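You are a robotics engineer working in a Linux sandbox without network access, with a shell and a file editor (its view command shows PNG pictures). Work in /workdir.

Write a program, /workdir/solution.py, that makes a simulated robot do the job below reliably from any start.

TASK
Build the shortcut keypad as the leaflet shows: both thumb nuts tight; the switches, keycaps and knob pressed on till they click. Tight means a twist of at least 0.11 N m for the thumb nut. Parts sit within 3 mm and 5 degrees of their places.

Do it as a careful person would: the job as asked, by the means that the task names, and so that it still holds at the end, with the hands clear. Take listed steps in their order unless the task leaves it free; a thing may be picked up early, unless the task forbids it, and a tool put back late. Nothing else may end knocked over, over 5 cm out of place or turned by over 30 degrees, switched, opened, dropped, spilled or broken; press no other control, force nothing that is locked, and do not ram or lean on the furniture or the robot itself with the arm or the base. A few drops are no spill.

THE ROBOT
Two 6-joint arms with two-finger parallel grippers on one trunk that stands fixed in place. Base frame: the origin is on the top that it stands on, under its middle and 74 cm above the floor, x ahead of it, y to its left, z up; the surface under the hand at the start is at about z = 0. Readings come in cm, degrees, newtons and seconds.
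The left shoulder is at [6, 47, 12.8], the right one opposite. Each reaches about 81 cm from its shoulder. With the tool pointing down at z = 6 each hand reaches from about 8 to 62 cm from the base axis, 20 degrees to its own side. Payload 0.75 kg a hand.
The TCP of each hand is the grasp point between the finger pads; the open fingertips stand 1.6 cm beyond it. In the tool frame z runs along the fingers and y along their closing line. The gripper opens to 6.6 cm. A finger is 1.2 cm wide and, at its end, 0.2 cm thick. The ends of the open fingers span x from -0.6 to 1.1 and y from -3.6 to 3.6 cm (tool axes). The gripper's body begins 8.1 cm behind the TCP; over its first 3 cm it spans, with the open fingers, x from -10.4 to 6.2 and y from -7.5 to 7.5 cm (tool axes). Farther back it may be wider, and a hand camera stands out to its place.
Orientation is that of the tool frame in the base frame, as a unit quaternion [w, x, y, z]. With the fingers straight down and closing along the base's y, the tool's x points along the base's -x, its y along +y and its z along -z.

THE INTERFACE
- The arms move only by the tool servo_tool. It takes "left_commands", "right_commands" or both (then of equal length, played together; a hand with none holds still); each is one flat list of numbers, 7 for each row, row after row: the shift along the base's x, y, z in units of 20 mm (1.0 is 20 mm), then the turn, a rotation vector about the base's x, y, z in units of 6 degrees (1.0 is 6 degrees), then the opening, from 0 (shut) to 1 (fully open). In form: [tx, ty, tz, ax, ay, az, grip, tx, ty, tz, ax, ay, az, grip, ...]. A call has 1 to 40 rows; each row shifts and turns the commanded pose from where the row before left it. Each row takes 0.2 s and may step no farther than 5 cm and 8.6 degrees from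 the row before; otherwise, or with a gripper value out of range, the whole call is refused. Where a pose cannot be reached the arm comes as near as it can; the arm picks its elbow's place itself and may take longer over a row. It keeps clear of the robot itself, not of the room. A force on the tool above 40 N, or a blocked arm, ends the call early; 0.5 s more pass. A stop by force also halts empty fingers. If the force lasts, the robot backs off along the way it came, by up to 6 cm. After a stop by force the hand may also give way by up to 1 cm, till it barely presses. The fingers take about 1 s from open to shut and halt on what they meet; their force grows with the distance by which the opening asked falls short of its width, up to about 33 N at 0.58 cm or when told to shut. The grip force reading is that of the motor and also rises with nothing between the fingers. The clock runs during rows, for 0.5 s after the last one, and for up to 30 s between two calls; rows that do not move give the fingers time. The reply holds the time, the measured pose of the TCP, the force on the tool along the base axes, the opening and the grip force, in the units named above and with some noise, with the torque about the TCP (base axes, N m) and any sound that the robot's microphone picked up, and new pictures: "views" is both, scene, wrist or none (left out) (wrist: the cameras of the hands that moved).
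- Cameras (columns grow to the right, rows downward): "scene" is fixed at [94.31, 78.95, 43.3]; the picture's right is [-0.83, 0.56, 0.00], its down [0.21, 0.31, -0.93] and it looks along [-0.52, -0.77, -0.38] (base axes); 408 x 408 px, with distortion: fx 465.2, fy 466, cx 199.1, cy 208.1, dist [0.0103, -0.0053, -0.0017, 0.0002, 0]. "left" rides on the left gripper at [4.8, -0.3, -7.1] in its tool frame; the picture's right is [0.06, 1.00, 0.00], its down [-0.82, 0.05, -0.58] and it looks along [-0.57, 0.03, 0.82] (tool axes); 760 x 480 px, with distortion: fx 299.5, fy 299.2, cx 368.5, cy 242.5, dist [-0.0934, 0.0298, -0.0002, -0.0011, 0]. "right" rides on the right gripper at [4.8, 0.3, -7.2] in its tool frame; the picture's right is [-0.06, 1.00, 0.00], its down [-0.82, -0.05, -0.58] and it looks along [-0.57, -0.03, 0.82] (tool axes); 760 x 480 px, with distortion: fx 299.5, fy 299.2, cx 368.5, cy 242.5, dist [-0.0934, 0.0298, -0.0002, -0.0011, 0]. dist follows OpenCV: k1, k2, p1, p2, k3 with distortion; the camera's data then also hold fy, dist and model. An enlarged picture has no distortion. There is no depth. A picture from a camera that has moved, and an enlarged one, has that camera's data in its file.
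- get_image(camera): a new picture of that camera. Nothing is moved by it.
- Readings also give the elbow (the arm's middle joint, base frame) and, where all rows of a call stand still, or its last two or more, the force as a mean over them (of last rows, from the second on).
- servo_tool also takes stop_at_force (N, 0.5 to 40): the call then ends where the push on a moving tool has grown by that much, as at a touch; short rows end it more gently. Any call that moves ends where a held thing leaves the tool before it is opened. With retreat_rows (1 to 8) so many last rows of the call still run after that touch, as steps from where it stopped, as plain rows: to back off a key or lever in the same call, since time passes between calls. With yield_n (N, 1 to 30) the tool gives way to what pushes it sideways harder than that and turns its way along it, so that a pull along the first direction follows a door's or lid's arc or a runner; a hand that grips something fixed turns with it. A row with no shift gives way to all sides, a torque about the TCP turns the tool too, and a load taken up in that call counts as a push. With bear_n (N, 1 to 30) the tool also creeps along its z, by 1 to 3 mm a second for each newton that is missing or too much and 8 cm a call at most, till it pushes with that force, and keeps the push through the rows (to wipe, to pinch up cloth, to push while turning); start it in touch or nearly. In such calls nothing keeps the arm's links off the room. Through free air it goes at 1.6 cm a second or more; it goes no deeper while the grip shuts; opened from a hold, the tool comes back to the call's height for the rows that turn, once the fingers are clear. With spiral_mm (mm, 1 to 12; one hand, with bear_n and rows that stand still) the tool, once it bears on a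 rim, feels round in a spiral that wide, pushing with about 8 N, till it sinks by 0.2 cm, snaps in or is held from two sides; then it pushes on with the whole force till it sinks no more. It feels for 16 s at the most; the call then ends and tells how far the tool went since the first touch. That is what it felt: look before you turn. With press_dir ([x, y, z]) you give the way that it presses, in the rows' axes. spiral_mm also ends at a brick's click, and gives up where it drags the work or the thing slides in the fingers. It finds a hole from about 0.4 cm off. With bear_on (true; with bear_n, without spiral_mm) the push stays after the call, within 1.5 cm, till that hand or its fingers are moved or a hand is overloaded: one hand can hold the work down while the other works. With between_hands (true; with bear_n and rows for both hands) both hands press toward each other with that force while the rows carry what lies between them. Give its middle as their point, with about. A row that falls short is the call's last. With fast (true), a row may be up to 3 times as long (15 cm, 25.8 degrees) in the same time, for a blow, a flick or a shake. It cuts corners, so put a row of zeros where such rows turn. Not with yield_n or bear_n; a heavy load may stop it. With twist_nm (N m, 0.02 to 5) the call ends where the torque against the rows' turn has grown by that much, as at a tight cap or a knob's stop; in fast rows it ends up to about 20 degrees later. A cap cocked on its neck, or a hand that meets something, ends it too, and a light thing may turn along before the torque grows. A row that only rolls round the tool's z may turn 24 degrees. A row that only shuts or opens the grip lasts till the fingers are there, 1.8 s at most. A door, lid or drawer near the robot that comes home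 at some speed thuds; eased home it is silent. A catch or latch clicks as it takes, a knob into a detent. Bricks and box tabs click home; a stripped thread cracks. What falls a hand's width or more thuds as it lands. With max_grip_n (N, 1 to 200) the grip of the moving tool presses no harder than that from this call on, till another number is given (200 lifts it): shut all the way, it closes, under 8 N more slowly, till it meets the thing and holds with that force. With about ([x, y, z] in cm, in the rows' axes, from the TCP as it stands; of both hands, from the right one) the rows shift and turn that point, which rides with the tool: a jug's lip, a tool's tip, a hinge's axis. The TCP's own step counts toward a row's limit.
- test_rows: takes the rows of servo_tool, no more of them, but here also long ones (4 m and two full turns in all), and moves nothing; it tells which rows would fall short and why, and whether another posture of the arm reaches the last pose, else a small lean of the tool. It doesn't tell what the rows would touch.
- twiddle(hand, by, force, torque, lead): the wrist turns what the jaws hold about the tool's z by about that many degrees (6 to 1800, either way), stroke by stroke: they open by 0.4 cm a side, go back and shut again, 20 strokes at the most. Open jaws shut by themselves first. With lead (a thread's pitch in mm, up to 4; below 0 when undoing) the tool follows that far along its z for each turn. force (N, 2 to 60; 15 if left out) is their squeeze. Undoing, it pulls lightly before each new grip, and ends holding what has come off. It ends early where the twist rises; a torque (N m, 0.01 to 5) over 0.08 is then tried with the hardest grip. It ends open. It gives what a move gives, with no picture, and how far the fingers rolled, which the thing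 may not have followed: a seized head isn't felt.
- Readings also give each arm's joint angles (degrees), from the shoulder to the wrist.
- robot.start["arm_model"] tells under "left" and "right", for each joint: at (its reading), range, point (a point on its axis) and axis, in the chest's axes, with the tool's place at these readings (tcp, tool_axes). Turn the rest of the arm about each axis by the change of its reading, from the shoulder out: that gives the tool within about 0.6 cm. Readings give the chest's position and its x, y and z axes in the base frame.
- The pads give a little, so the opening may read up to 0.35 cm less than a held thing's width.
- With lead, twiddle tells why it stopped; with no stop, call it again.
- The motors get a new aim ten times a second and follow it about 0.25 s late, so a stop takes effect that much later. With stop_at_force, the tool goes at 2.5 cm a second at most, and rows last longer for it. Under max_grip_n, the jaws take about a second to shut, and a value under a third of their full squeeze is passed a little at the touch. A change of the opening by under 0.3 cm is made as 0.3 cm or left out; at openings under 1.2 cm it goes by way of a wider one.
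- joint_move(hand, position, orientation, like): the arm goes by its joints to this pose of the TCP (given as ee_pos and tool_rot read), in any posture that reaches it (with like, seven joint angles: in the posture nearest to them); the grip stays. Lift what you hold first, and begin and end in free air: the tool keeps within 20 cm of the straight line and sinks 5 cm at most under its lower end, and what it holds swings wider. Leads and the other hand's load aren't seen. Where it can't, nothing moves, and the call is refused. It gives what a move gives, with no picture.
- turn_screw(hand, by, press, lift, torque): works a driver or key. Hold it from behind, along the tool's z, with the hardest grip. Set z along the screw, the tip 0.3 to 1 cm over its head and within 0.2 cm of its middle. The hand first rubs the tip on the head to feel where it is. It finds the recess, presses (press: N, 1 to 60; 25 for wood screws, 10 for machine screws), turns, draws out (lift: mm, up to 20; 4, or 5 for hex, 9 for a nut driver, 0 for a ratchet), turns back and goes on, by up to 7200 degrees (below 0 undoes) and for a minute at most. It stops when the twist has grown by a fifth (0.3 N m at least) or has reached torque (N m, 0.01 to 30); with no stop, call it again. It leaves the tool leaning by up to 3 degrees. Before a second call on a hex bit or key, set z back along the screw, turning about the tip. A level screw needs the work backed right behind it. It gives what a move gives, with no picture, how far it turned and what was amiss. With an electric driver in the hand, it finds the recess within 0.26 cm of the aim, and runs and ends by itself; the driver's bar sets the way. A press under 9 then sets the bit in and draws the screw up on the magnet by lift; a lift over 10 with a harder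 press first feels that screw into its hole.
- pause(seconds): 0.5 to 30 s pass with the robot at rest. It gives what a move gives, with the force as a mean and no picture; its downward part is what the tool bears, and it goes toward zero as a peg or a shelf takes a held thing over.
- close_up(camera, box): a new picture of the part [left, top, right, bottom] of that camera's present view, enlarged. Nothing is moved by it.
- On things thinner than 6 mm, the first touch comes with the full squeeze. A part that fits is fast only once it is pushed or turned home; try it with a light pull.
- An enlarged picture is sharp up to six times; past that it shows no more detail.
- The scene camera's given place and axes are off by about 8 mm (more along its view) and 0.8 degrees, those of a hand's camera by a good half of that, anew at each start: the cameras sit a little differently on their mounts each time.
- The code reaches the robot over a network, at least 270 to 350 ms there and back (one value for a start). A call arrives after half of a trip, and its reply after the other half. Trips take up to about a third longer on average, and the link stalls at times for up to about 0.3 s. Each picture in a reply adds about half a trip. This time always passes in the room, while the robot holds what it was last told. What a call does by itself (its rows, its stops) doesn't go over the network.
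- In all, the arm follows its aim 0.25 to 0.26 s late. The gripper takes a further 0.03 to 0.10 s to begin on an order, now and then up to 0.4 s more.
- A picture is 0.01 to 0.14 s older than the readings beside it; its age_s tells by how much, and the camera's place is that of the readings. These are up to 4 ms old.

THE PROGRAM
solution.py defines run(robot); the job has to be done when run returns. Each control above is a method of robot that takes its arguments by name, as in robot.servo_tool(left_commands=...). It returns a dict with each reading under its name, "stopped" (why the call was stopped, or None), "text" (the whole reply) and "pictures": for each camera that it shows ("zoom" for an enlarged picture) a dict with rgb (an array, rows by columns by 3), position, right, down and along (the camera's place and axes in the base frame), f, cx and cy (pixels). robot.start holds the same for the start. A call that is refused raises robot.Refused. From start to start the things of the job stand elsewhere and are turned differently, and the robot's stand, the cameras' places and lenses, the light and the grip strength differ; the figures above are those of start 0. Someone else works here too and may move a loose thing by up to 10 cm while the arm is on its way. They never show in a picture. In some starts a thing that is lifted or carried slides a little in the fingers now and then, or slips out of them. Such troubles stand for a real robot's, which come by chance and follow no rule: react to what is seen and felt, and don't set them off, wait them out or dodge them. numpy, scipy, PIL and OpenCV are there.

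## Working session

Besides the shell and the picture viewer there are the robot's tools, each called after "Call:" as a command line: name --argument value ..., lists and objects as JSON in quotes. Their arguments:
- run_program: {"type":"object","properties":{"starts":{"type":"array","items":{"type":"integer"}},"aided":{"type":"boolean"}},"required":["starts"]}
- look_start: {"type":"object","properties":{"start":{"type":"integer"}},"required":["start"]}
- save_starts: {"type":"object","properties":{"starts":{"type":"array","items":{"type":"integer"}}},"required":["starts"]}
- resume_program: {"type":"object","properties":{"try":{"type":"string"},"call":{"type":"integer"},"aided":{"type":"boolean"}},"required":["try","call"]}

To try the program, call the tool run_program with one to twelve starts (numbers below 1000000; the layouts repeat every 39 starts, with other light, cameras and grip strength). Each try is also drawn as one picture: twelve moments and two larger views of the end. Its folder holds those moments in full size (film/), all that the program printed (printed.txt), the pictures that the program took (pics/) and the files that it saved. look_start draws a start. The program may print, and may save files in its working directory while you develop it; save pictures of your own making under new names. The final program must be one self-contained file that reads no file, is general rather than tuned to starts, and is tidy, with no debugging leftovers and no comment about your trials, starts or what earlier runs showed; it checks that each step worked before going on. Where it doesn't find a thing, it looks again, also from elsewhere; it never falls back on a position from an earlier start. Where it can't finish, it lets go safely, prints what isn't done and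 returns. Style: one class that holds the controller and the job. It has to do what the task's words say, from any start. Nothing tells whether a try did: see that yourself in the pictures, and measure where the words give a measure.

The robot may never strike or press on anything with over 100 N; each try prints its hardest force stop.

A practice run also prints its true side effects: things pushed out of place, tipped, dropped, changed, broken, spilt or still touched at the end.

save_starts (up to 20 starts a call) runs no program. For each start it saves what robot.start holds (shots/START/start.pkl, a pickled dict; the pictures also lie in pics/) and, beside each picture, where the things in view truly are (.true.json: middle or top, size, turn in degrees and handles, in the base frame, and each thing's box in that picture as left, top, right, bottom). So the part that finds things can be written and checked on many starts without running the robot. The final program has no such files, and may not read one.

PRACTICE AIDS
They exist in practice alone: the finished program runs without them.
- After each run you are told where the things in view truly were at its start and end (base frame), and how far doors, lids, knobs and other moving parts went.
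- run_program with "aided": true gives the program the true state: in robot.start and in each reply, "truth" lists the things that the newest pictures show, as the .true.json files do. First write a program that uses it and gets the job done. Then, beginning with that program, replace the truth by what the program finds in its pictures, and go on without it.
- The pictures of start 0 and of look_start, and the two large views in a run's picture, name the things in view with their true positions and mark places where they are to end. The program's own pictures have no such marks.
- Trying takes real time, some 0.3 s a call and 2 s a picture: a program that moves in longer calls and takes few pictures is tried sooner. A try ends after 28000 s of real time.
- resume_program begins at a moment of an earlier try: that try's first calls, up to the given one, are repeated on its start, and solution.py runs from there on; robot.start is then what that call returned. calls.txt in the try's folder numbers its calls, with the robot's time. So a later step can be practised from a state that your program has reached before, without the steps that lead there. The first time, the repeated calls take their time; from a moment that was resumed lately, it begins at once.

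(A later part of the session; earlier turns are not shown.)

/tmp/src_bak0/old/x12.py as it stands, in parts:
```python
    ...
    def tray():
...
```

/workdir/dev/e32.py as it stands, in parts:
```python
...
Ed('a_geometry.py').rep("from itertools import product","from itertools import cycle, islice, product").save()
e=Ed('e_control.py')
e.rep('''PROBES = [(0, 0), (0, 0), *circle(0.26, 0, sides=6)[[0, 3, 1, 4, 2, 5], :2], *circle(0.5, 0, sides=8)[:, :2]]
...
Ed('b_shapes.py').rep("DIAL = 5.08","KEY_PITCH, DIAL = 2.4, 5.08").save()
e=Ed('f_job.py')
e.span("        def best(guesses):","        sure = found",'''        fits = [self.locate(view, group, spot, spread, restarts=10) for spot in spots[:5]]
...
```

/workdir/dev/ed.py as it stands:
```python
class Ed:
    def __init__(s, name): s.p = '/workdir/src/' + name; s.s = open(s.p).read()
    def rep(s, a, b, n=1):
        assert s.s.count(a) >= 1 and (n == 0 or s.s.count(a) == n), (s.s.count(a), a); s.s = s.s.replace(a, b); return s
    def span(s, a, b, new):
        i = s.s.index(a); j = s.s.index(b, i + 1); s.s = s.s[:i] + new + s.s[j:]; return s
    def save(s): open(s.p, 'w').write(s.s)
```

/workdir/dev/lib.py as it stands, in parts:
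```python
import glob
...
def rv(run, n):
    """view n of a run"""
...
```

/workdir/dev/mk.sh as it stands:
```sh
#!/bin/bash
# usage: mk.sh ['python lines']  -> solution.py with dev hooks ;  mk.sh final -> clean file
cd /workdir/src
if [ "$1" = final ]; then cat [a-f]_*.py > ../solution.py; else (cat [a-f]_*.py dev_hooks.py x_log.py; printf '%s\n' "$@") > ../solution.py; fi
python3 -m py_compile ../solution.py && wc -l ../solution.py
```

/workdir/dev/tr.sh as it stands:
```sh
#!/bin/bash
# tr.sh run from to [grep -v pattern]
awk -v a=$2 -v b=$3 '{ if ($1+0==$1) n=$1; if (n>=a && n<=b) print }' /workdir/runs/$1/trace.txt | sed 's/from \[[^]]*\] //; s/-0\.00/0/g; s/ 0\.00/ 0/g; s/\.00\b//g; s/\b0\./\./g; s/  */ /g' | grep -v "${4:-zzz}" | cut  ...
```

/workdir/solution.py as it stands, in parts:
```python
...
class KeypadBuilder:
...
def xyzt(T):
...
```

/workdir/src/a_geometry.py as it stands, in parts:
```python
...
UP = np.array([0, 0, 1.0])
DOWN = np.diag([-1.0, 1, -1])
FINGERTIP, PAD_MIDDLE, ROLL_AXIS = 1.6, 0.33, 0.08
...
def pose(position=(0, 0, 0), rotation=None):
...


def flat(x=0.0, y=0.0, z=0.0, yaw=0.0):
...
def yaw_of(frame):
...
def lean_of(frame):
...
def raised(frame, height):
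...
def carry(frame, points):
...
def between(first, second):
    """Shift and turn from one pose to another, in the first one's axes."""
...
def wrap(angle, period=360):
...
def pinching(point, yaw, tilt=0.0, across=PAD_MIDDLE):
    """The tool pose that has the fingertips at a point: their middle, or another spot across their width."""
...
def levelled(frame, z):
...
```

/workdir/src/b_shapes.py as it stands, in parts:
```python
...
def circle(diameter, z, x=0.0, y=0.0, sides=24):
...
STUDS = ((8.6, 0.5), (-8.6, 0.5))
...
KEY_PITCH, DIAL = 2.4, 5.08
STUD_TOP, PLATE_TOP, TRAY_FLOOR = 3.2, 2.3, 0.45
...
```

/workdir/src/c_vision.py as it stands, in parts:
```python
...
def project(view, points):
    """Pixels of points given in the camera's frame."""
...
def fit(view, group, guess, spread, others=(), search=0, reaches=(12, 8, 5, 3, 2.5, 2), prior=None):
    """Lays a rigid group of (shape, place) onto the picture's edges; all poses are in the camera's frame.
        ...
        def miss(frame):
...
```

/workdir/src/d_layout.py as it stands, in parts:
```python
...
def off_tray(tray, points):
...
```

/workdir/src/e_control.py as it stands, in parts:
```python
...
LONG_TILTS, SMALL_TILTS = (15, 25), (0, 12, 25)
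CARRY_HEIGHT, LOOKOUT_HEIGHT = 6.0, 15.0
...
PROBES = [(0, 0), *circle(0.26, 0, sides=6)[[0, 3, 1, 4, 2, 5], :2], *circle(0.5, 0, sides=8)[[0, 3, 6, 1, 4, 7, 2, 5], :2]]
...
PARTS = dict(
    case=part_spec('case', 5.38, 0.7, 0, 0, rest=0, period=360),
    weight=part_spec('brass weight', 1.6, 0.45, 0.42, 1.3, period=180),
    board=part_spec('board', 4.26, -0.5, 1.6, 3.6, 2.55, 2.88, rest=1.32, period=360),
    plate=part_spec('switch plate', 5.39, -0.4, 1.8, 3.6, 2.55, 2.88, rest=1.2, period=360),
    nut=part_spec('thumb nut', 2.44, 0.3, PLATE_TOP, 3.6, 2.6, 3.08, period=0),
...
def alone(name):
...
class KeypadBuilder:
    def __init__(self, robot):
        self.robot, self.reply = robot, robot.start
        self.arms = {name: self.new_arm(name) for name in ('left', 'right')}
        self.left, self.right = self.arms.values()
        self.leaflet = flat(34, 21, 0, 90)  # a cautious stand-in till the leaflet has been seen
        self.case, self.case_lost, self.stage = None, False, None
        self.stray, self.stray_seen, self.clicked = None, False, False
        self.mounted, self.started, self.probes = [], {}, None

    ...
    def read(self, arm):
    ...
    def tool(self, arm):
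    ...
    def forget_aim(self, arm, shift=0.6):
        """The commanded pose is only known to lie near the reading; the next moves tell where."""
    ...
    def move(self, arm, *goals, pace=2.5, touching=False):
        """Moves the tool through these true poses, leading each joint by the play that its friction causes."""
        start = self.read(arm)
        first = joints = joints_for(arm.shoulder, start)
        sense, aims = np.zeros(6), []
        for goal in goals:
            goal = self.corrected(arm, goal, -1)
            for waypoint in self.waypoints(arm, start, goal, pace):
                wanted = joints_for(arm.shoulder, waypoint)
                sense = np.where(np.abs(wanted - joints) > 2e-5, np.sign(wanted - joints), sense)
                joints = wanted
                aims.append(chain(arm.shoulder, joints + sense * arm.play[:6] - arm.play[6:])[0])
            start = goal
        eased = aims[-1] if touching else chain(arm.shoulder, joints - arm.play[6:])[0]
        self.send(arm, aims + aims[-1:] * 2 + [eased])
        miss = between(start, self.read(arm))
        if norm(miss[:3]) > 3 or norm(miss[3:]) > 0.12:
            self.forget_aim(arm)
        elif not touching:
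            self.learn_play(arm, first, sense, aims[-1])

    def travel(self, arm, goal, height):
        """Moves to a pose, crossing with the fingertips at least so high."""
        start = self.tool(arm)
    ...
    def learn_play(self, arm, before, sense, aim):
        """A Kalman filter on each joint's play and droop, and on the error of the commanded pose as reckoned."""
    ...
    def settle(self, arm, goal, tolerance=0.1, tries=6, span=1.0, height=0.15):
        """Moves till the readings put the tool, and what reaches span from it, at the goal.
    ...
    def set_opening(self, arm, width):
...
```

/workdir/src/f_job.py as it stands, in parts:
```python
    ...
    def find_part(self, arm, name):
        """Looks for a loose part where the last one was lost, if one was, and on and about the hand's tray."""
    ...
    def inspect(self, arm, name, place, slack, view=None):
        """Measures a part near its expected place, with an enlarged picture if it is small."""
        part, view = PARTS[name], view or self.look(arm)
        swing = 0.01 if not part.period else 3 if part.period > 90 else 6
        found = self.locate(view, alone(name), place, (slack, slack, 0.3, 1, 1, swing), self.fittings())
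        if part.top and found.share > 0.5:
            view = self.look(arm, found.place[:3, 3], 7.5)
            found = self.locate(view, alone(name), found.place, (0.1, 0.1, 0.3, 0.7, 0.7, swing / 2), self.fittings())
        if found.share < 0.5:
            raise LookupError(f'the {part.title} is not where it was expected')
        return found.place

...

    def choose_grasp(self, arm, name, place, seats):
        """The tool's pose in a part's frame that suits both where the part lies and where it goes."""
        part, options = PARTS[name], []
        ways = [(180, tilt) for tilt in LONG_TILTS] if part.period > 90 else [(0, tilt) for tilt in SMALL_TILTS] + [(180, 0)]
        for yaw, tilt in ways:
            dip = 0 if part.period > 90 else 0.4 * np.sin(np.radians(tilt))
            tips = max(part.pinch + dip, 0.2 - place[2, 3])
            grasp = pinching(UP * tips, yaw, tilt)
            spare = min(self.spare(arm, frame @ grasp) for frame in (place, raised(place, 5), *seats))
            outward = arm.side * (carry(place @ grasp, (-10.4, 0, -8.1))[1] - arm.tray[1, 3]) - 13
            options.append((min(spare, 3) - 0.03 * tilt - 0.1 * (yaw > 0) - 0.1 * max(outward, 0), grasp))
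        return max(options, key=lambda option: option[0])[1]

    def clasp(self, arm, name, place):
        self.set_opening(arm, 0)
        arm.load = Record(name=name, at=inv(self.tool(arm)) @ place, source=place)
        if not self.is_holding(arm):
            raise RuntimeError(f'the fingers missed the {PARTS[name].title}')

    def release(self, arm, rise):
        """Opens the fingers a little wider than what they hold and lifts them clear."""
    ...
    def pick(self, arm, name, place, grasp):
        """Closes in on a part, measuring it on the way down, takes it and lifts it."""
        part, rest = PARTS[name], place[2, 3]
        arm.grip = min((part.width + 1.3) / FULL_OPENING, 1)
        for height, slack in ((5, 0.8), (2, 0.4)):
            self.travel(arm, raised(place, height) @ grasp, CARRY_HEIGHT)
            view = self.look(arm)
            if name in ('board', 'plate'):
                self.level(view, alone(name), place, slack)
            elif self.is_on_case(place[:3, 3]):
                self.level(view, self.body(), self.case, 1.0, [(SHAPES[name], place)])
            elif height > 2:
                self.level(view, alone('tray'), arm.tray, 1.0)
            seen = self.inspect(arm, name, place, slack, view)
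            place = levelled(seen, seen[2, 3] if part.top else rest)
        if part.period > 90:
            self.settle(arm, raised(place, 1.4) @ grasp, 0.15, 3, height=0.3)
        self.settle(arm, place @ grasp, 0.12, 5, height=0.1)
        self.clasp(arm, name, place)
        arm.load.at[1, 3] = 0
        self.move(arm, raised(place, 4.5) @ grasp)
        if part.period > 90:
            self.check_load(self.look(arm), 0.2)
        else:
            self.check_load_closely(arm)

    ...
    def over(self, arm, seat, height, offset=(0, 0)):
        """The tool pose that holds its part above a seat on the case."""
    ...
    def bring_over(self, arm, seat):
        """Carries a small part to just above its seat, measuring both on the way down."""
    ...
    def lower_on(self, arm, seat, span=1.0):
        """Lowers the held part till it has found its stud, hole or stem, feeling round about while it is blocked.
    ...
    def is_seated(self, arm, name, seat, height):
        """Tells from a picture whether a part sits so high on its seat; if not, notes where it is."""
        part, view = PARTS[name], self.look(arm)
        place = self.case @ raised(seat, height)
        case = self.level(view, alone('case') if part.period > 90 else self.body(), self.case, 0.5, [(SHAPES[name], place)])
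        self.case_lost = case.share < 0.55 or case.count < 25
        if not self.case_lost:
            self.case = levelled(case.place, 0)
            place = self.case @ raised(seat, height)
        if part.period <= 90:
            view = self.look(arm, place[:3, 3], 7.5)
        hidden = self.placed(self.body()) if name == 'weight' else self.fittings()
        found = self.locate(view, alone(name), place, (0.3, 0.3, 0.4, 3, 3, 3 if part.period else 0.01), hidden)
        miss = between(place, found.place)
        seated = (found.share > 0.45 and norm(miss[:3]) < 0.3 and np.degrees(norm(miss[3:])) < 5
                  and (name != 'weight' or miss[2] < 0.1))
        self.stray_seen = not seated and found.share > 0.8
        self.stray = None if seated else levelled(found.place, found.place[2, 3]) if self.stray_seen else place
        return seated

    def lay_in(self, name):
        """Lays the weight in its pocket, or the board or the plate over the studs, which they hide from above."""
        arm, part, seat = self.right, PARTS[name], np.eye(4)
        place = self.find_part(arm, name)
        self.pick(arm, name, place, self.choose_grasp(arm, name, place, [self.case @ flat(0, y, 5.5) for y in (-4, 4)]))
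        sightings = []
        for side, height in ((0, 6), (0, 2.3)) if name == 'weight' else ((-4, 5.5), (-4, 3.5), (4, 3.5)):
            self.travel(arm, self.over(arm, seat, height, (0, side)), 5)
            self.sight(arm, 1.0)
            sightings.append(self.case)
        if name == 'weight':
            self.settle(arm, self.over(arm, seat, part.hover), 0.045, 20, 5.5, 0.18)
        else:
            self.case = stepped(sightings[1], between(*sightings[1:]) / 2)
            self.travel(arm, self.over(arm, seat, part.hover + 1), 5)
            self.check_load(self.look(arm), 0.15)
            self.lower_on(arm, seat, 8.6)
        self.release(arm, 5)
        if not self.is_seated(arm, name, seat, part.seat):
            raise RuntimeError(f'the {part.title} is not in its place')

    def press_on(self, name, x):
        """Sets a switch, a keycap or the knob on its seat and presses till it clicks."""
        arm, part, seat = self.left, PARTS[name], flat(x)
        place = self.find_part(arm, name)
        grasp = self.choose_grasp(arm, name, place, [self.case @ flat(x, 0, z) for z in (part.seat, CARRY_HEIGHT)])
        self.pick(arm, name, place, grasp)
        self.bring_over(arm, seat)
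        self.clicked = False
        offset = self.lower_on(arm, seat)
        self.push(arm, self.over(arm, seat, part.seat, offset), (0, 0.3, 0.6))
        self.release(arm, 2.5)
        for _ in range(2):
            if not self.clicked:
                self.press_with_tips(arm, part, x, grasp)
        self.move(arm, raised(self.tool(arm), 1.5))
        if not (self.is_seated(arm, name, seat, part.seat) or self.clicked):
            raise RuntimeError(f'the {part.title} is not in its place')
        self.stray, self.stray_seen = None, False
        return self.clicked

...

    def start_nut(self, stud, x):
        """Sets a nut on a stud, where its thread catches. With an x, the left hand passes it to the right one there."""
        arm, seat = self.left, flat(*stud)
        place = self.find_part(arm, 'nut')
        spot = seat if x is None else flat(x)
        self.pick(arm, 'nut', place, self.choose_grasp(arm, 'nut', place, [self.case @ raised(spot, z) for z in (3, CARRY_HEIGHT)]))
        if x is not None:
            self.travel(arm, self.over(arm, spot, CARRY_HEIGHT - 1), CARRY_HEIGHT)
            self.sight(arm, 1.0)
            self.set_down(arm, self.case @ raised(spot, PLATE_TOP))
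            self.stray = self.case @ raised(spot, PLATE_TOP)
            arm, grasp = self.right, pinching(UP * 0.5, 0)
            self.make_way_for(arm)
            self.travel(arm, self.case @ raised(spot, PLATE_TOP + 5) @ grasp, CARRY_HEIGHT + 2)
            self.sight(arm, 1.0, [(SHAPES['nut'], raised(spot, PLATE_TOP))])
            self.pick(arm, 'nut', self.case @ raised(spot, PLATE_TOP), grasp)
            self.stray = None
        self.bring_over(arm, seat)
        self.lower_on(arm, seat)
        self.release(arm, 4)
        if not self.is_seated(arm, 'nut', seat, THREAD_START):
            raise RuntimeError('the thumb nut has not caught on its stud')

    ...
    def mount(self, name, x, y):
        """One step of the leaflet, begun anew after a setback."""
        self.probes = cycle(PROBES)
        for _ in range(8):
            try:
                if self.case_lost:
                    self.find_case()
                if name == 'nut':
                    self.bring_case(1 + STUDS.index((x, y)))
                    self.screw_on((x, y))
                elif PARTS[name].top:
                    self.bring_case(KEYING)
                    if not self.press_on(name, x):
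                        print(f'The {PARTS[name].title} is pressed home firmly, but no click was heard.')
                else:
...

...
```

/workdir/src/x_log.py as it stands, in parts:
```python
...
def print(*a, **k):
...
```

```bash
cd /workdir; W=170 dev/tr.sh 031_start6 421 427 "level" | cut -c1-170 | tail -14;  W=170 dev/tr.sh 031_start14 491 497 "level" | cut -c1-170 | tail -14; echo; W=165 dev/tr.sh 031_start5 92 119 "level" | cut -c1-165
```

```text
 424 859.6 . fit switch [50.63 21.77 .45 .03 -.01 92.96] share 1 n 33 true [50.5, 21.5, 1.2] 92.0 0 d [.13 .27]
 424 859.6 . fit switch [51.11 11.76 .45 -.03 -.01 93.11] share 1 n 34 true [51.0, 11.6, 1.2] 92.0 0 d [.11 .16]
 424 859.6 spot_part view switch [51.50 19.30 .45] 22 -> [50.86 16.77 .45 0 0 93.01]
 424 859.6 choose_grasp left switch [50.86 16.77 .45 0 0 93.01] ([37.74 -1.02 1.82 0 0 95.37],[37.74 -1.02 6 0 0 95.37]) -> [.66 0 2.13 0 12 0]
 424 859.6 pick left switch [50.86 16.77 .45 0 0 93.01] [.66 0 2.13 0 12 0]
 425 863.6 > mv l [50.83 17.42 7.58 -11.98 -.63 93.01] err [-.05 .01 .02 -.14 .10 .13] F [-5.4, 4.1, -1.4] sp 6.0
 426 863.6 . fit tray [51.52 19.40 -.03 -.03 .18 93.20] share .94 n 85 true [51.5, 19.1, .6] 92.0 0 d [.02 .30]
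 426 863.6 . fit switch [50.87 16.78 .46 0 0 93.60] share 0 n 14 true [50.5, 21.5, 1.2] 92.0 0 d [.37 -4.72]
Setback with the key switch: the key switch is not where it was expected.
 426 863.6 recover
 427 866.5 > mv l [50.78 17.43 10 -12.09 -.74 93.13] err [.05 0 -.08 0 -.15 .10] F [6.5, -4.3, 1.4] sp 5.4
 427 866.5 bring_case 3
 427 866.5 press_on switch -5.40
 427 866.5 find_part left switch
 492 998.7 . fit switch [50.77 31.29 .44 .02 .02 85.08] share .95 n 30 true [50.7, 31.3, 1.2] 86.0 0 d [.07 -.01]
 492 998.7 . fit switch [39.44 31.07 .45 0 .01 48.26] share .46 n 8 true [50.7, 31.3, 1.2] 86.0 0 d [-11.26 -.23]
 492 998.7 . fit switch [45.53 25.81 .43 0 0 53.97] share .30 n 16 true [50.7, 31.3, 1.2] 86.0 0 d [-5.17 -5.49]
 492 998.7 spot_part view switch [51.01 23.78 .45] 22 -> [50.78 31.29 .45 0 0 85.08]
 492 998.7 choose_grasp left switch [50.78 31.29 .45 0 0 85.08] ([28.05 30.14 1.82 0 0 -1.71],[28.05 30.14 6 0 0 -1.71]) -> [-.33 0 2.15 0 0 180]
 492 998.7 pick left switch [50.78 31.29 .45 0 0 85.08] [-.33 0 2.15 0 0 180]
 493 1006.9 > mv l [50.75 30.96 7.60 0 0 -94.92] err [-.04 -.18 .23 -.16 .10 -.07] F [-3.2, .4, -.6] sp 9.5
 494 1006.9 . fit tray [51.03 23.82 -.35 .51 -.38 86.43] share .93 n 148 true [50.9, 23.8, .6] 86.0 0 d [.13 .02]
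 494 1006.9 . fit switch [50.65 31.28 .42 .02 -.01 86.40] share .86 n 58 true [50.7, 31.3, 1.2] 86.0 0 d [-.05 -.02]
 495 1006.9 . fit switch [50.66 31.26 .48 -.50 .06 86.38] share .73 n 301 true [50.7, 31.3, 1.2] 86.0 0 d [-.04 -.04]
 496 1010.4 > mv l [50.64 30.93 4.63 0 0 -93.62] err [-.19 -.02 .09 -.13 .02 -.08] F [-8.1, 3.7, -2.8] sp 10.4
 497 1010.4 . fit switch [50.68 31.27 .46 .01 0 86.08] share 0 n 9 true [49.0, 23.3, 1.2] 84.0 0 d [1.68 7.97]
Setback with the key switch: the key switch is not where it was expected.
 497 1010.4 recover

 92 213.5 . held plate True share .89 n 250 moved [-.01 0 -.49 .54 .06 -.04] at [41.58 4.85 4.37 -.64 1.04 87.64] true [41.7, 4.6, 4.5] 88.0 1 d [-.12 .25]
 92 213.5 . fit case+board [37.79 5.23 .17 .07 .12 87.27] share .77 n 149 true [37.9, 5.0, 1.6] 87.0 0 d [-.11 .23]
 93 217.3 > mv r [41.75 4.08 4.93 25.25 -1.28 -92.60] err [.01 .10 .07 .29 -.13 -.04] F [2.7, 3.7, .6] sp 3.0 load z 3.57
 94 217.3 . held plate True share .84 n 237 moved [0 0 -.01 .31 -.01 -.01] at [41.81 5.15 3.56 .32 .17 87.22] true [41.9, 4.9, 3.9] 87.0 1 d [-.09 .25]
 94 217.3 . fit case+board [37.83 5.27 .04 -.04 .08 87.26] share .69 n 154 true [37.9, 5.0, 1.6] 87.0 0 d [-.07 .27]
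 95 223.1 > mv r [33.79 4.51 4.94 25.22 -1.56 -92.54] err [-.06 .13 .17 .23 -.13 .01] F [3.4, 4.3, .8] sp 2.0 load z 3.68
 96 223.1 . held plate True share .73 n 206 moved [0 0 0 -.53 .03 -.01] at [33.79 5.61 3.68 .17 -.66 87.26] true [33.9, 5.3, 4.0] 87.0 1 d [-.11 .31]
 96 223.1 . fit case+board [37.93 4.67 -.36 .90 -.83 88.16] share .76 n 141 true [37.9, 5.0, 1.6] 87.0 0 d [.03 -.33]
 97 228.4 > mv r [37.81 3.97 6.04 25.29 -.86 -92.19] err [-.02 -.10 -.31 -.25 .07 -.08] F [-6.4, -8.8, -4.1] sp 5.2 load z 4.29
 98 228.4 . held plate True share .86 n 242 moved [0 .01 0 -.02 -.02 .01] at [37.82 4.82 4.29 -.23 .05 87.64] true [37.9, 4.6, 4.2] 87.0 1 d [-.08 .22]
 98 228.4 lower_on right [0 0 0 0 0 0] 8.60
 99 231.3 > st r [37.81 3.97 5.03 25.27 -.85 -92.21] True (-.4 .1 .7 -.2) F [-2.2, -3.9, -1.8] sp 5.4
 100 233.5 > mv r [37.81 3.97 3.98 25.27 -.85 -92.21] err [.05 .25 .97 .91 -.50 -.21] F [1.1, 1.1, 11.4] sp 5.6 load z 3.53
 101 235.6 > mv r [37.81 3.97 5.63 25.27 -.85 -92.21] err [.03 -.06 -.38 -.05 .21 -.12] F [-1.4, -2.6, -3.1] sp 5.3 load z 3.82
 102 235.6 . held plate True share .84 n 234 moved [-.02 0 0 .07 2.10 -.03] at [37.86 4.85 3.82 -2.14 .38 87.56] true [38.0, 4.7, 3.8] 88.0 1 d [-.14 .15]
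 106 244.2 > st r [37.81 3.93 4.99 27.37 -.99 -92.16] True (.2 1.3 1.1 .0) (.7 .9 .4 .1) (.7 .6 .1 .2) (-.3 .4 .2 -.1) F [2.8, 2.3, -1.2] sp 6.0
 107 246.4 > mv r [37.81 3.93 3.94 27.37 -.99 -92.16] err [.08 .24 .94 .91 -.25 -.10] F [1.3, 1.4, 11.2] sp 6.2 load z 3.50
 108 248.4 > mv r [37.81 3.93 5.59 27.37 -.99 -92.16] err [.04 -.06 .14 .08 -.03 -.12] F [5.0, 5.3, .4] sp 5.9 load z 4.34
 109 248.4 . held plate True share .83 n 227 moved [-.01 0 .01 -.04 2.17 0] at [37.88 4.86 4.34 -2.09 .03 87.60] true [38.0, 4.6, 4.3] 88.0 1 d [-.12 .26]
 112 255.2 > st r [37.75 4.01 4.95 29.54 -1.04 -92.17] True (-.5 -.3 -.8 -.1) (-.4 -.3 -.1 .2) (.1 .1 .3 -.0) F [-1.9, -2.1, -2.6] sp 6.6
 113 257.4 > mv r [37.75 4.01 3.90 29.54 -1.04 -92.17] err [-.01 .15 .20 .25 -.11 -.18] F [2.5, 4.0, 5.1] sp 6.6 load z 2.75
 114 259.7 > mv r [37.75 4.01 3.10 29.54 -1.04 -92.17] err [-.03 .13 .33 .52 -.11 .07] F [1.7, 1.6, 3.4] sp 6.1 load z 2.09
 114 259.7 release right 5
 116 263.6 > mv r [37.77 4 8.07 29.71 -.96 -92.24] err [.12 .12 .17 .25 -.11 .05] F [7.7, 9.2, .9] sp 6.0
 117 263.6 . fit case [37.87 5.01 .01 .01 0 87.63] share .25 n 6 true [37.9, 5.0, 1.6] 87.0 0 d [-.03 .01]
 117 263.6 . fit plate [37.78 5.09 2.14 -1.06 .13 87.60] share .95 n 303 true [37.9, 5.0, 2.0] 88.0 0 d [-.12 .09]
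 117 263.6 is_seated right plate [0 0 0 0 0 0] 1.80 -> False
Setback with the switch plate: the switch plate is not in its place.
 117 263.6 recover
 118 266.4 > mv r [37.89 4.12 10 29.97 -1.04 -92.16] err [-.04 .01 0 -.08 .08 .02] F [-1.3, -1.2, -2.7] sp 5.4
 118 266.4 bring_case 0
 118 266.4 lay_in plate
 118 266.4 find_part right plate
 118 266.4 choose_grasp right plate [37.78 5.09 2.14 0 0 87.60] ([41.84 4.77 5.50 0 0 87.71],[33.84 5.09 5.50 0 0 87.71]) -> [-.98 0 .91 0 -25 180]
 118 266.4 pick right plate [37.78 5.09 2.14 0 0 87.60] [-.98 0 .91 0 -25 180]
 119 268.7 > mv r [37.74 4.11 8.06 24.98 -1.05 -92.40] err [-.03 .01 .08 .14 .28 -.08] F [-2.1, -3.0, -1.7] sp 4.6
```

```bash
cd /workdir/dev; cat > t44.py <<'E'
from lib import *
import sys
ims=[]
for a in sys.argv[2:]:
    run,n=a.split(':'); v=rv(run,int(n)); name=sys.argv[1]
    _,P,G=[f for f in v.fits if f[0]==name][-1]
    f=fit(v,alone(name),G,np.array((.8,.8,.3,1,1,6)),v.blockers,30)
    print(a,f.share,f.count,len(f.samples.at),f.samples.crease.sum(),'ang',np.degrees(np.arccos(abs(P[:3,2]@P[:3,3]/norm(P[:3,3])))))
    c=project(v,carry(P,[(0,0,.65)]))[0]; r=int(2.0*v.lens[0,0]/P[2,3]); s=200/r
    im=cv2.warpAffine((v.rgb**0.6*255).astype(np.uint8)[...,::-1],np.array([[s,0,200-c[0]*s],[0,s,200-c[1]*s]]),(400,400),flags=cv2.INTER_CUBIC)
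    for p,g,cr in zip(f.samples.at,f.samples.good,f.samples.crease): cv2.circle(im,tuple(((p-c)*s+200).astype(int)),2 if cr else 4,(0,255,255) if g else (0,0,255),-1)
    ims.append(im)
cv2.imwrite('m.png',np.hstack(ims))
E
grep -n "key switch is not where" -B1 ../runs/031_start8/trace.txt | head -2 | cut -c1-150; python3 t44.py switch 031_start6:426 031_start14:497 031_start8:445
```

```text
620- 445  884.6    . fit switch [48.90 21.74 0.45 0.00 -0.00 82.32] from [48.94 21.75 0.45 82.50] share 0.00 n 9 true [48.3, 17.0, 1.2] 82.0 0 d [0.60
621:Setback with the key switch: the key switch is not where it was expected.
031_start6:426 0.0 14 65 30 ang 9.535774095907774
031_start14:497 0.0 9 93 39 ang 21.045579890567222
031_start8:445 0.0 9 73 31 ang 8.333084054800361
```

View /workdir/dev/m.png

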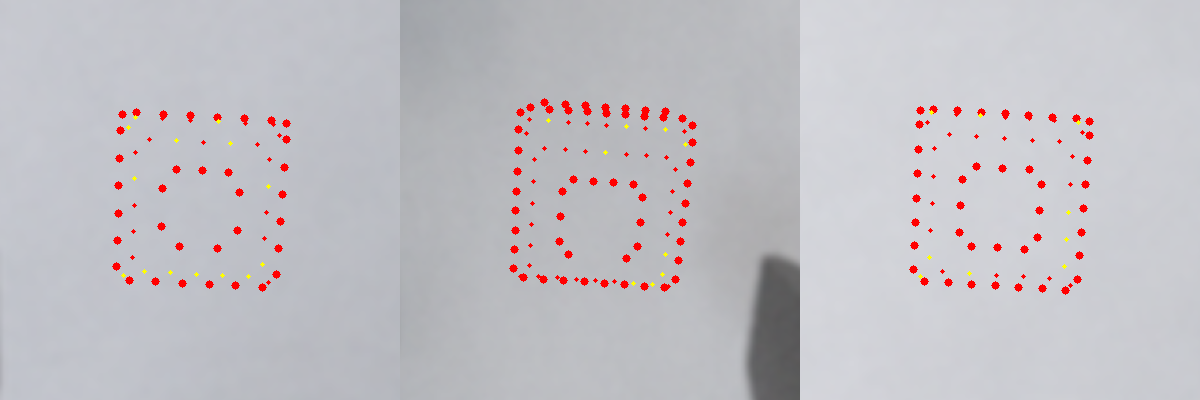

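```bash
cd /workdir/dev; python3 - <<'E'
from ed import Ed
e=Ed('e_control.py')
e.rep('''        miss = between(start, self.read(arm))
        if norm(miss[:3]) > 3 or norm(miss[3:]) > 0.12:
            self.forget_aim(arm)
        elif not touching:
            self.learn_play(arm, first, sense, aims[-1])
''','''        miss = between(start, self.read(arm))
        if touching:
            return
        if norm(miss[:3]) > 3 or norm(miss[3:]) > 0.12:
            self.forget_aim(arm)
        else:
            self.learn_play(arm, first, sense, aims[-1])
''')
e.rep("self.mounted, self.started, self.probes = [], {}, None","self.mounted, self.started, self.probes, self.shunned = [], {}, None, []")
e.save()
e=Ed('f_job.py')
e.rep("        if part.top and found.share > 0.5:\n","        if part.period <= 90 and found.share > 0.5:\n")
e.span("    def choose_grasp(","    def clasp(",'''    def finger_room(self, tool, width):
        """How far the opened fingertips stay from the trays' rims, and from the case or from what stands on it."""
        tips = carry(tool, [(x, side * (width / 2 + 0.8), FINGERTIP) for x in (-0.15, 0.8) for side in (-1, 1)])
        gaps = [np.abs(off_tray(arm.tray, tips) + 0.3).min() - 0.4 for arm in self.arms.values()]
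        local = carry(inv(self.case), tips)
        if local[:, 2].min() < PLATE_TOP:
            return min(*gaps, (np.abs(local[:, :2]) - (10.2, 2.7)).max(1).min() - 0.7)
        standing = [*STUDS, (DIAL, 0), *((x, y) for _, x, y in self.mounted[3:])]
        others = [spot for spot in standing if norm(local.mean(0)[:2] - spot) > 1]
        return norm(local[:, None, :2] - others, axis=2).min() - 1.2

    def choose_grasp(self, arm, name, place, seats):
        """A part's place, turned as its symmetry allows, and the tool's pose in it that suits that place and its seats."""
        part, options = PARTS[name], []
        long = part.period > 90
        ways = [(180, tilt) for tilt in LONG_TILTS] if long else [(0, tilt) for tilt in SMALL_TILTS] + [(180, 0)]
        for (yaw, tilt), angle in product(ways, range(0, 360, 360 if long else part.period or 30)):
            turned = place @ flat(yaw=angle)
            dip = 0 if long else 0.4 * np.sin(np.radians(tilt))
            grasp = pinching(UP * max(part.pinch + dip, 0.2 - place[2, 3]), yaw, tilt)
            spare = min(self.spare(arm, frame @ grasp) for frame in (turned, raised(turned, 5), *seats))
            outward = arm.side * (carry(turned @ grasp, (-10.4, 0, -8.1))[1] - arm.tray[1, 3]) - 13
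            merit = min(spare, 3) + 4 * min(spare, 0) - 0.03 * tilt - 0.1 * (yaw > 0) - 0.6 * (angle > 0) - 0.1 * max(outward, 0)
            if not long:
                merit += 6 * min(self.finger_room(turned @ grasp, part.width) - 0.3, 0)
                merit -= 4 * sum(abs(wrap(yaw_of(turned) - blocked, 180)) < 20 for blocked in self.shunned)
            options.append((merit, turned, grasp))
        return max(options, key=lambda option: option[0])[1:]

''')
e.rep('''        part, rest = PARTS[name], place[2, 3]
        arm.grip = min(''','''        part, rest, self.stray = PARTS[name], place[2, 3], place
        arm.grip = min(''')
e.rep('''            place = levelled(seen, seen[2, 3] if part.top else rest)
        if part.period > 90:
            self.settle(arm, raised(place, 1.4) @ grasp, 0.15, 3, height=0.3)
        self.settle(arm, place @ grasp, 0.12, 5, height=0.1)
''','''            place = levelled(seen, rest if part.period > 90 else seen[2, 3])
        if part.period > 90:
            self.settle(arm, raised(place, 1.4) @ grasp, 0.15, 3, height=0.3)
        self.move(arm, place @ grasp, pace=1.5, touching=True)
        if (self.tool(arm) - place @ grasp)[2, 3] > 0.55:
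            self.shunned.append(yaw_of(place))
            raise RuntimeError(f'the fingers do not get down beside the {part.title}')
        self.settle(arm, place @ grasp, 0.12, 5, height=0.1)
''')
e.rep('''        self.case_lost = case.share < 0.55 or case.count < 25
        if not self.case_lost:
''','''        measured = case.share > 0.55 and case.count > 25
        self.case_lost = not measured and name != 'plate'
        if measured:
''')
e.rep('''        seated = (found.share > 0.45 and norm(miss[:3]) < 0.3 and np.degrees(norm(miss[3:])) < 5
                  and (name != 'weight' or miss[2] < 0.1))
''','''        highest = 0.1 if name == 'weight' else 0.6 if name == 'plate' else 0.27
        seated = found.share > 0.45 and norm(miss[:2]) < 0.3 and -0.6 < miss[2] < highest and np.degrees(norm(miss[3:])) < 5
''')
e.rep('''        place = self.find_part(arm, name)
        self.pick(arm, name, place, self.choose_grasp(arm, name, place, [self.case @ flat(0, y, 5.5) for y in (-4, 4)]))
''','''        place = self.find_part(arm, name)
        self.pick(arm, name, *self.choose_grasp(arm, name, place, [self.case @ flat(0, y, 5.5) for y in (-4, 4)]))
''')
e.span("        grasp = self.choose_grasp(arm, name, place, [self.case @ flat(x, 0, z)","    def start_nut(",'''        place, grasp = self.choose_grasp(arm, name, place, [self.case @ flat(x, 0, z) for z in (part.seat, CARRY_HEIGHT)])
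        self.pick(arm, name, place, grasp)
        self.bring_over(arm, seat)
        self.clicked = False
        offset = self.lower_on(arm, seat)
        self.push(arm, self.over(arm, seat, part.seat, offset), (0.3, 0.6))
        self.stray = levelled(self.tool(arm) @ arm.load.at, part.seat)
        self.release(arm, 2.5)
        for _ in range(3):
            if not self.clicked:
                self.press_with_tips(arm, name, self.inspect(arm, name, self.stray, 0.3), grasp)
        self.move(arm, raised(self.tool(arm), 1.5))
        if not (self.is_seated(arm, name, seat, part.seat) or self.clicked):
            raise RuntimeError(f'the {part.title} is not in its place')
        return self.clicked

    def push(self, arm, level, depths):
        """Aims ever deeper below a pose, which presses ever harder, till there is a click or the push is firm."""
        drift = np.zeros(3)
        for depth in depths:
            if self.clicked or self.reply[arm.name + '_contact_force'][2] > 31:
                break
            self.move(arm, pose(-drift - depth * UP) @ level, pace=1, touching=True)
            drift += 0.7 * (self.tool(arm) - level)[:3, 3] * (1, 1, 0)

    def press_with_tips(self, arm, name, place, grasp):
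        """Presses on the middle of a part's top with the shut fingertips."""
        part, tilt = PARTS[name], lean_of(grasp)
        yaw = yaw_of(self.case @ grasp @ pose(rotation=DOWN))
        top = pinching((*place[:2, 3], part.seat + part.top), yaw, tilt, PAD_MIDDLE - 0.35 * (tilt > 5))
        self.set_opening(arm, 0)
        self.settle(arm, raised(top, 0.8), 0.08, 8, height=0.2)
        self.push(arm, top, np.arange(0.3, 3.4, 0.25))
        self.move(arm, raised(top, 2))
        self.set_opening(arm, part.width + 1.2)

''')
e.rep('''        self.pick(arm, 'nut', place, self.choose_grasp(arm, 'nut', place, [self.case @ raised(spot, z) for z in (3, CARRY_HEIGHT)]))''',
'''        self.pick(arm, 'nut', *self.choose_grasp(arm, 'nut', place, [self.case @ raised(spot, z) for z in (3, CARRY_HEIGHT)]))''')
e.rep('''            self.pick(arm, 'nut', self.case @ raised(spot, PLATE_TOP), grasp)
            self.stray = None
''','''            self.pick(arm, 'nut', self.case @ raised(spot, PLATE_TOP), grasp)
''')
e.rep('''        self.probes = cycle(PROBES)
''','''        self.probes, self.shunned, self.stray, self.stray_seen = cycle(PROBES), [], None, False
''')
e.save()
E
grep -n "self.stray" ../src/f_job.py | cut -c1-170
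```

```text
125:        if self.stray_seen:
126:            self.stray_seen = False
127:            return self.stray
129:        if self.stray is not None:
130:            searches = [(self.stray[:3, 3], lookout) for lookout in self.lookouts(arm, self.stray[:3, 3], 90 * arm.side)[:3]]
132:        self.stray = None
357:        part, rest, self.stray = PARTS[name], place[2, 3], place
398:                        self.stray = arm.load.source
401:                        self.stray = self.tool(arm) @ arm.load.at
472:        self.stray_seen = not seated and found.share > 0.8
473:        self.stray = None if seated else levelled(found.place, found.place[2, 3]) if self.stray_seen else place
507:        self.stray = levelled(self.tool(arm) @ arm.load.at, part.seat)
511:                self.press_with_tips(arm, name, self.inspect(arm, name, self.stray, 0.3), grasp)
547:            self.stray = self.case @ raised(spot, PLATE_TOP)
631:        self.probes, self.shunned, self.stray, self.stray_seen = cycle(PROBES), [], None, False
```

```bash
cd /workdir; dev/mk.sh; python3 -m pyflakes solution.py 2>&1 | head; cd dev; python3 - <<'E'
from lib import *
n,d=pickle.load(open(sorted(glob.glob('/workdir/runs/031_start4/state681.pkl'))[-1],'rb'))
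b=KeypadBuilder.__new__(KeypadBuilder); vars(b).update(d); b.shunned=[]
seats=[b.case@flat(-3,0,z) for z in (3,6)]
for name,p in (('yellow',flat(38.89,17.16,0,95.5)),('yellow',flat(44.99,11.44,.45,92.8)),('nut',flat(38.6,17.16,0,95.5)),('knob',flat(41.9,17.16,.45,95.5)),('yellow',b.case@flat(-1,3.8,0,20)),('yellow',b.case@flat(5,0,2.3,20))):
    t=time.time(); pl,g=b.choose_grasp(b.left,name,p,seats); print(name,xyzt(pl),xyzt(g),b.finger_room(pl@g,PARTS[name].width),time.time()-t)
E
```

```text
1672 ../solution.py
python3.13: No module named pyflakes
yellow [38.89 17.16  0.   -0.   -0.    5.5 ] [ 0.33  0.    1.85  0.   -0.    0.  ] 0.7981295907757023 0.010377645492553711
yellow [44.99 11.44  0.45 -0.   -0.   92.8 ] [ 0.33  0.    1.85  0.   -0.    0.  ] 2.024604336844949 0.009816408157348633
nut [ 38.6   17.16   0.    -0.    -0.   -24.5 ] [ 0.33  0.    1.9   0.   -0.    0.  ] 0.33868187954977536 0.028410911560058594
knob [41.9  17.16  0.45 -0.   -0.   95.5 ] [ 0.33  0.    1.95  0.   -0.    0.  ] 0.3294259662210316 0.029248952865600586
yellow [ 27.11  31.1    0.    -0.    -0.   -71.4 ] [ 0.33  0.    1.85  0.   -0.    0.  ] -0.6273563994809928 0.00970005989074707
yellow [33.02 27.16  2.3  -0.   -0.   18.6 ] [ 0.33  0.    1.85  0.   -0.    0.  ] 1.4048386458765438 0.011007308959960938
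```

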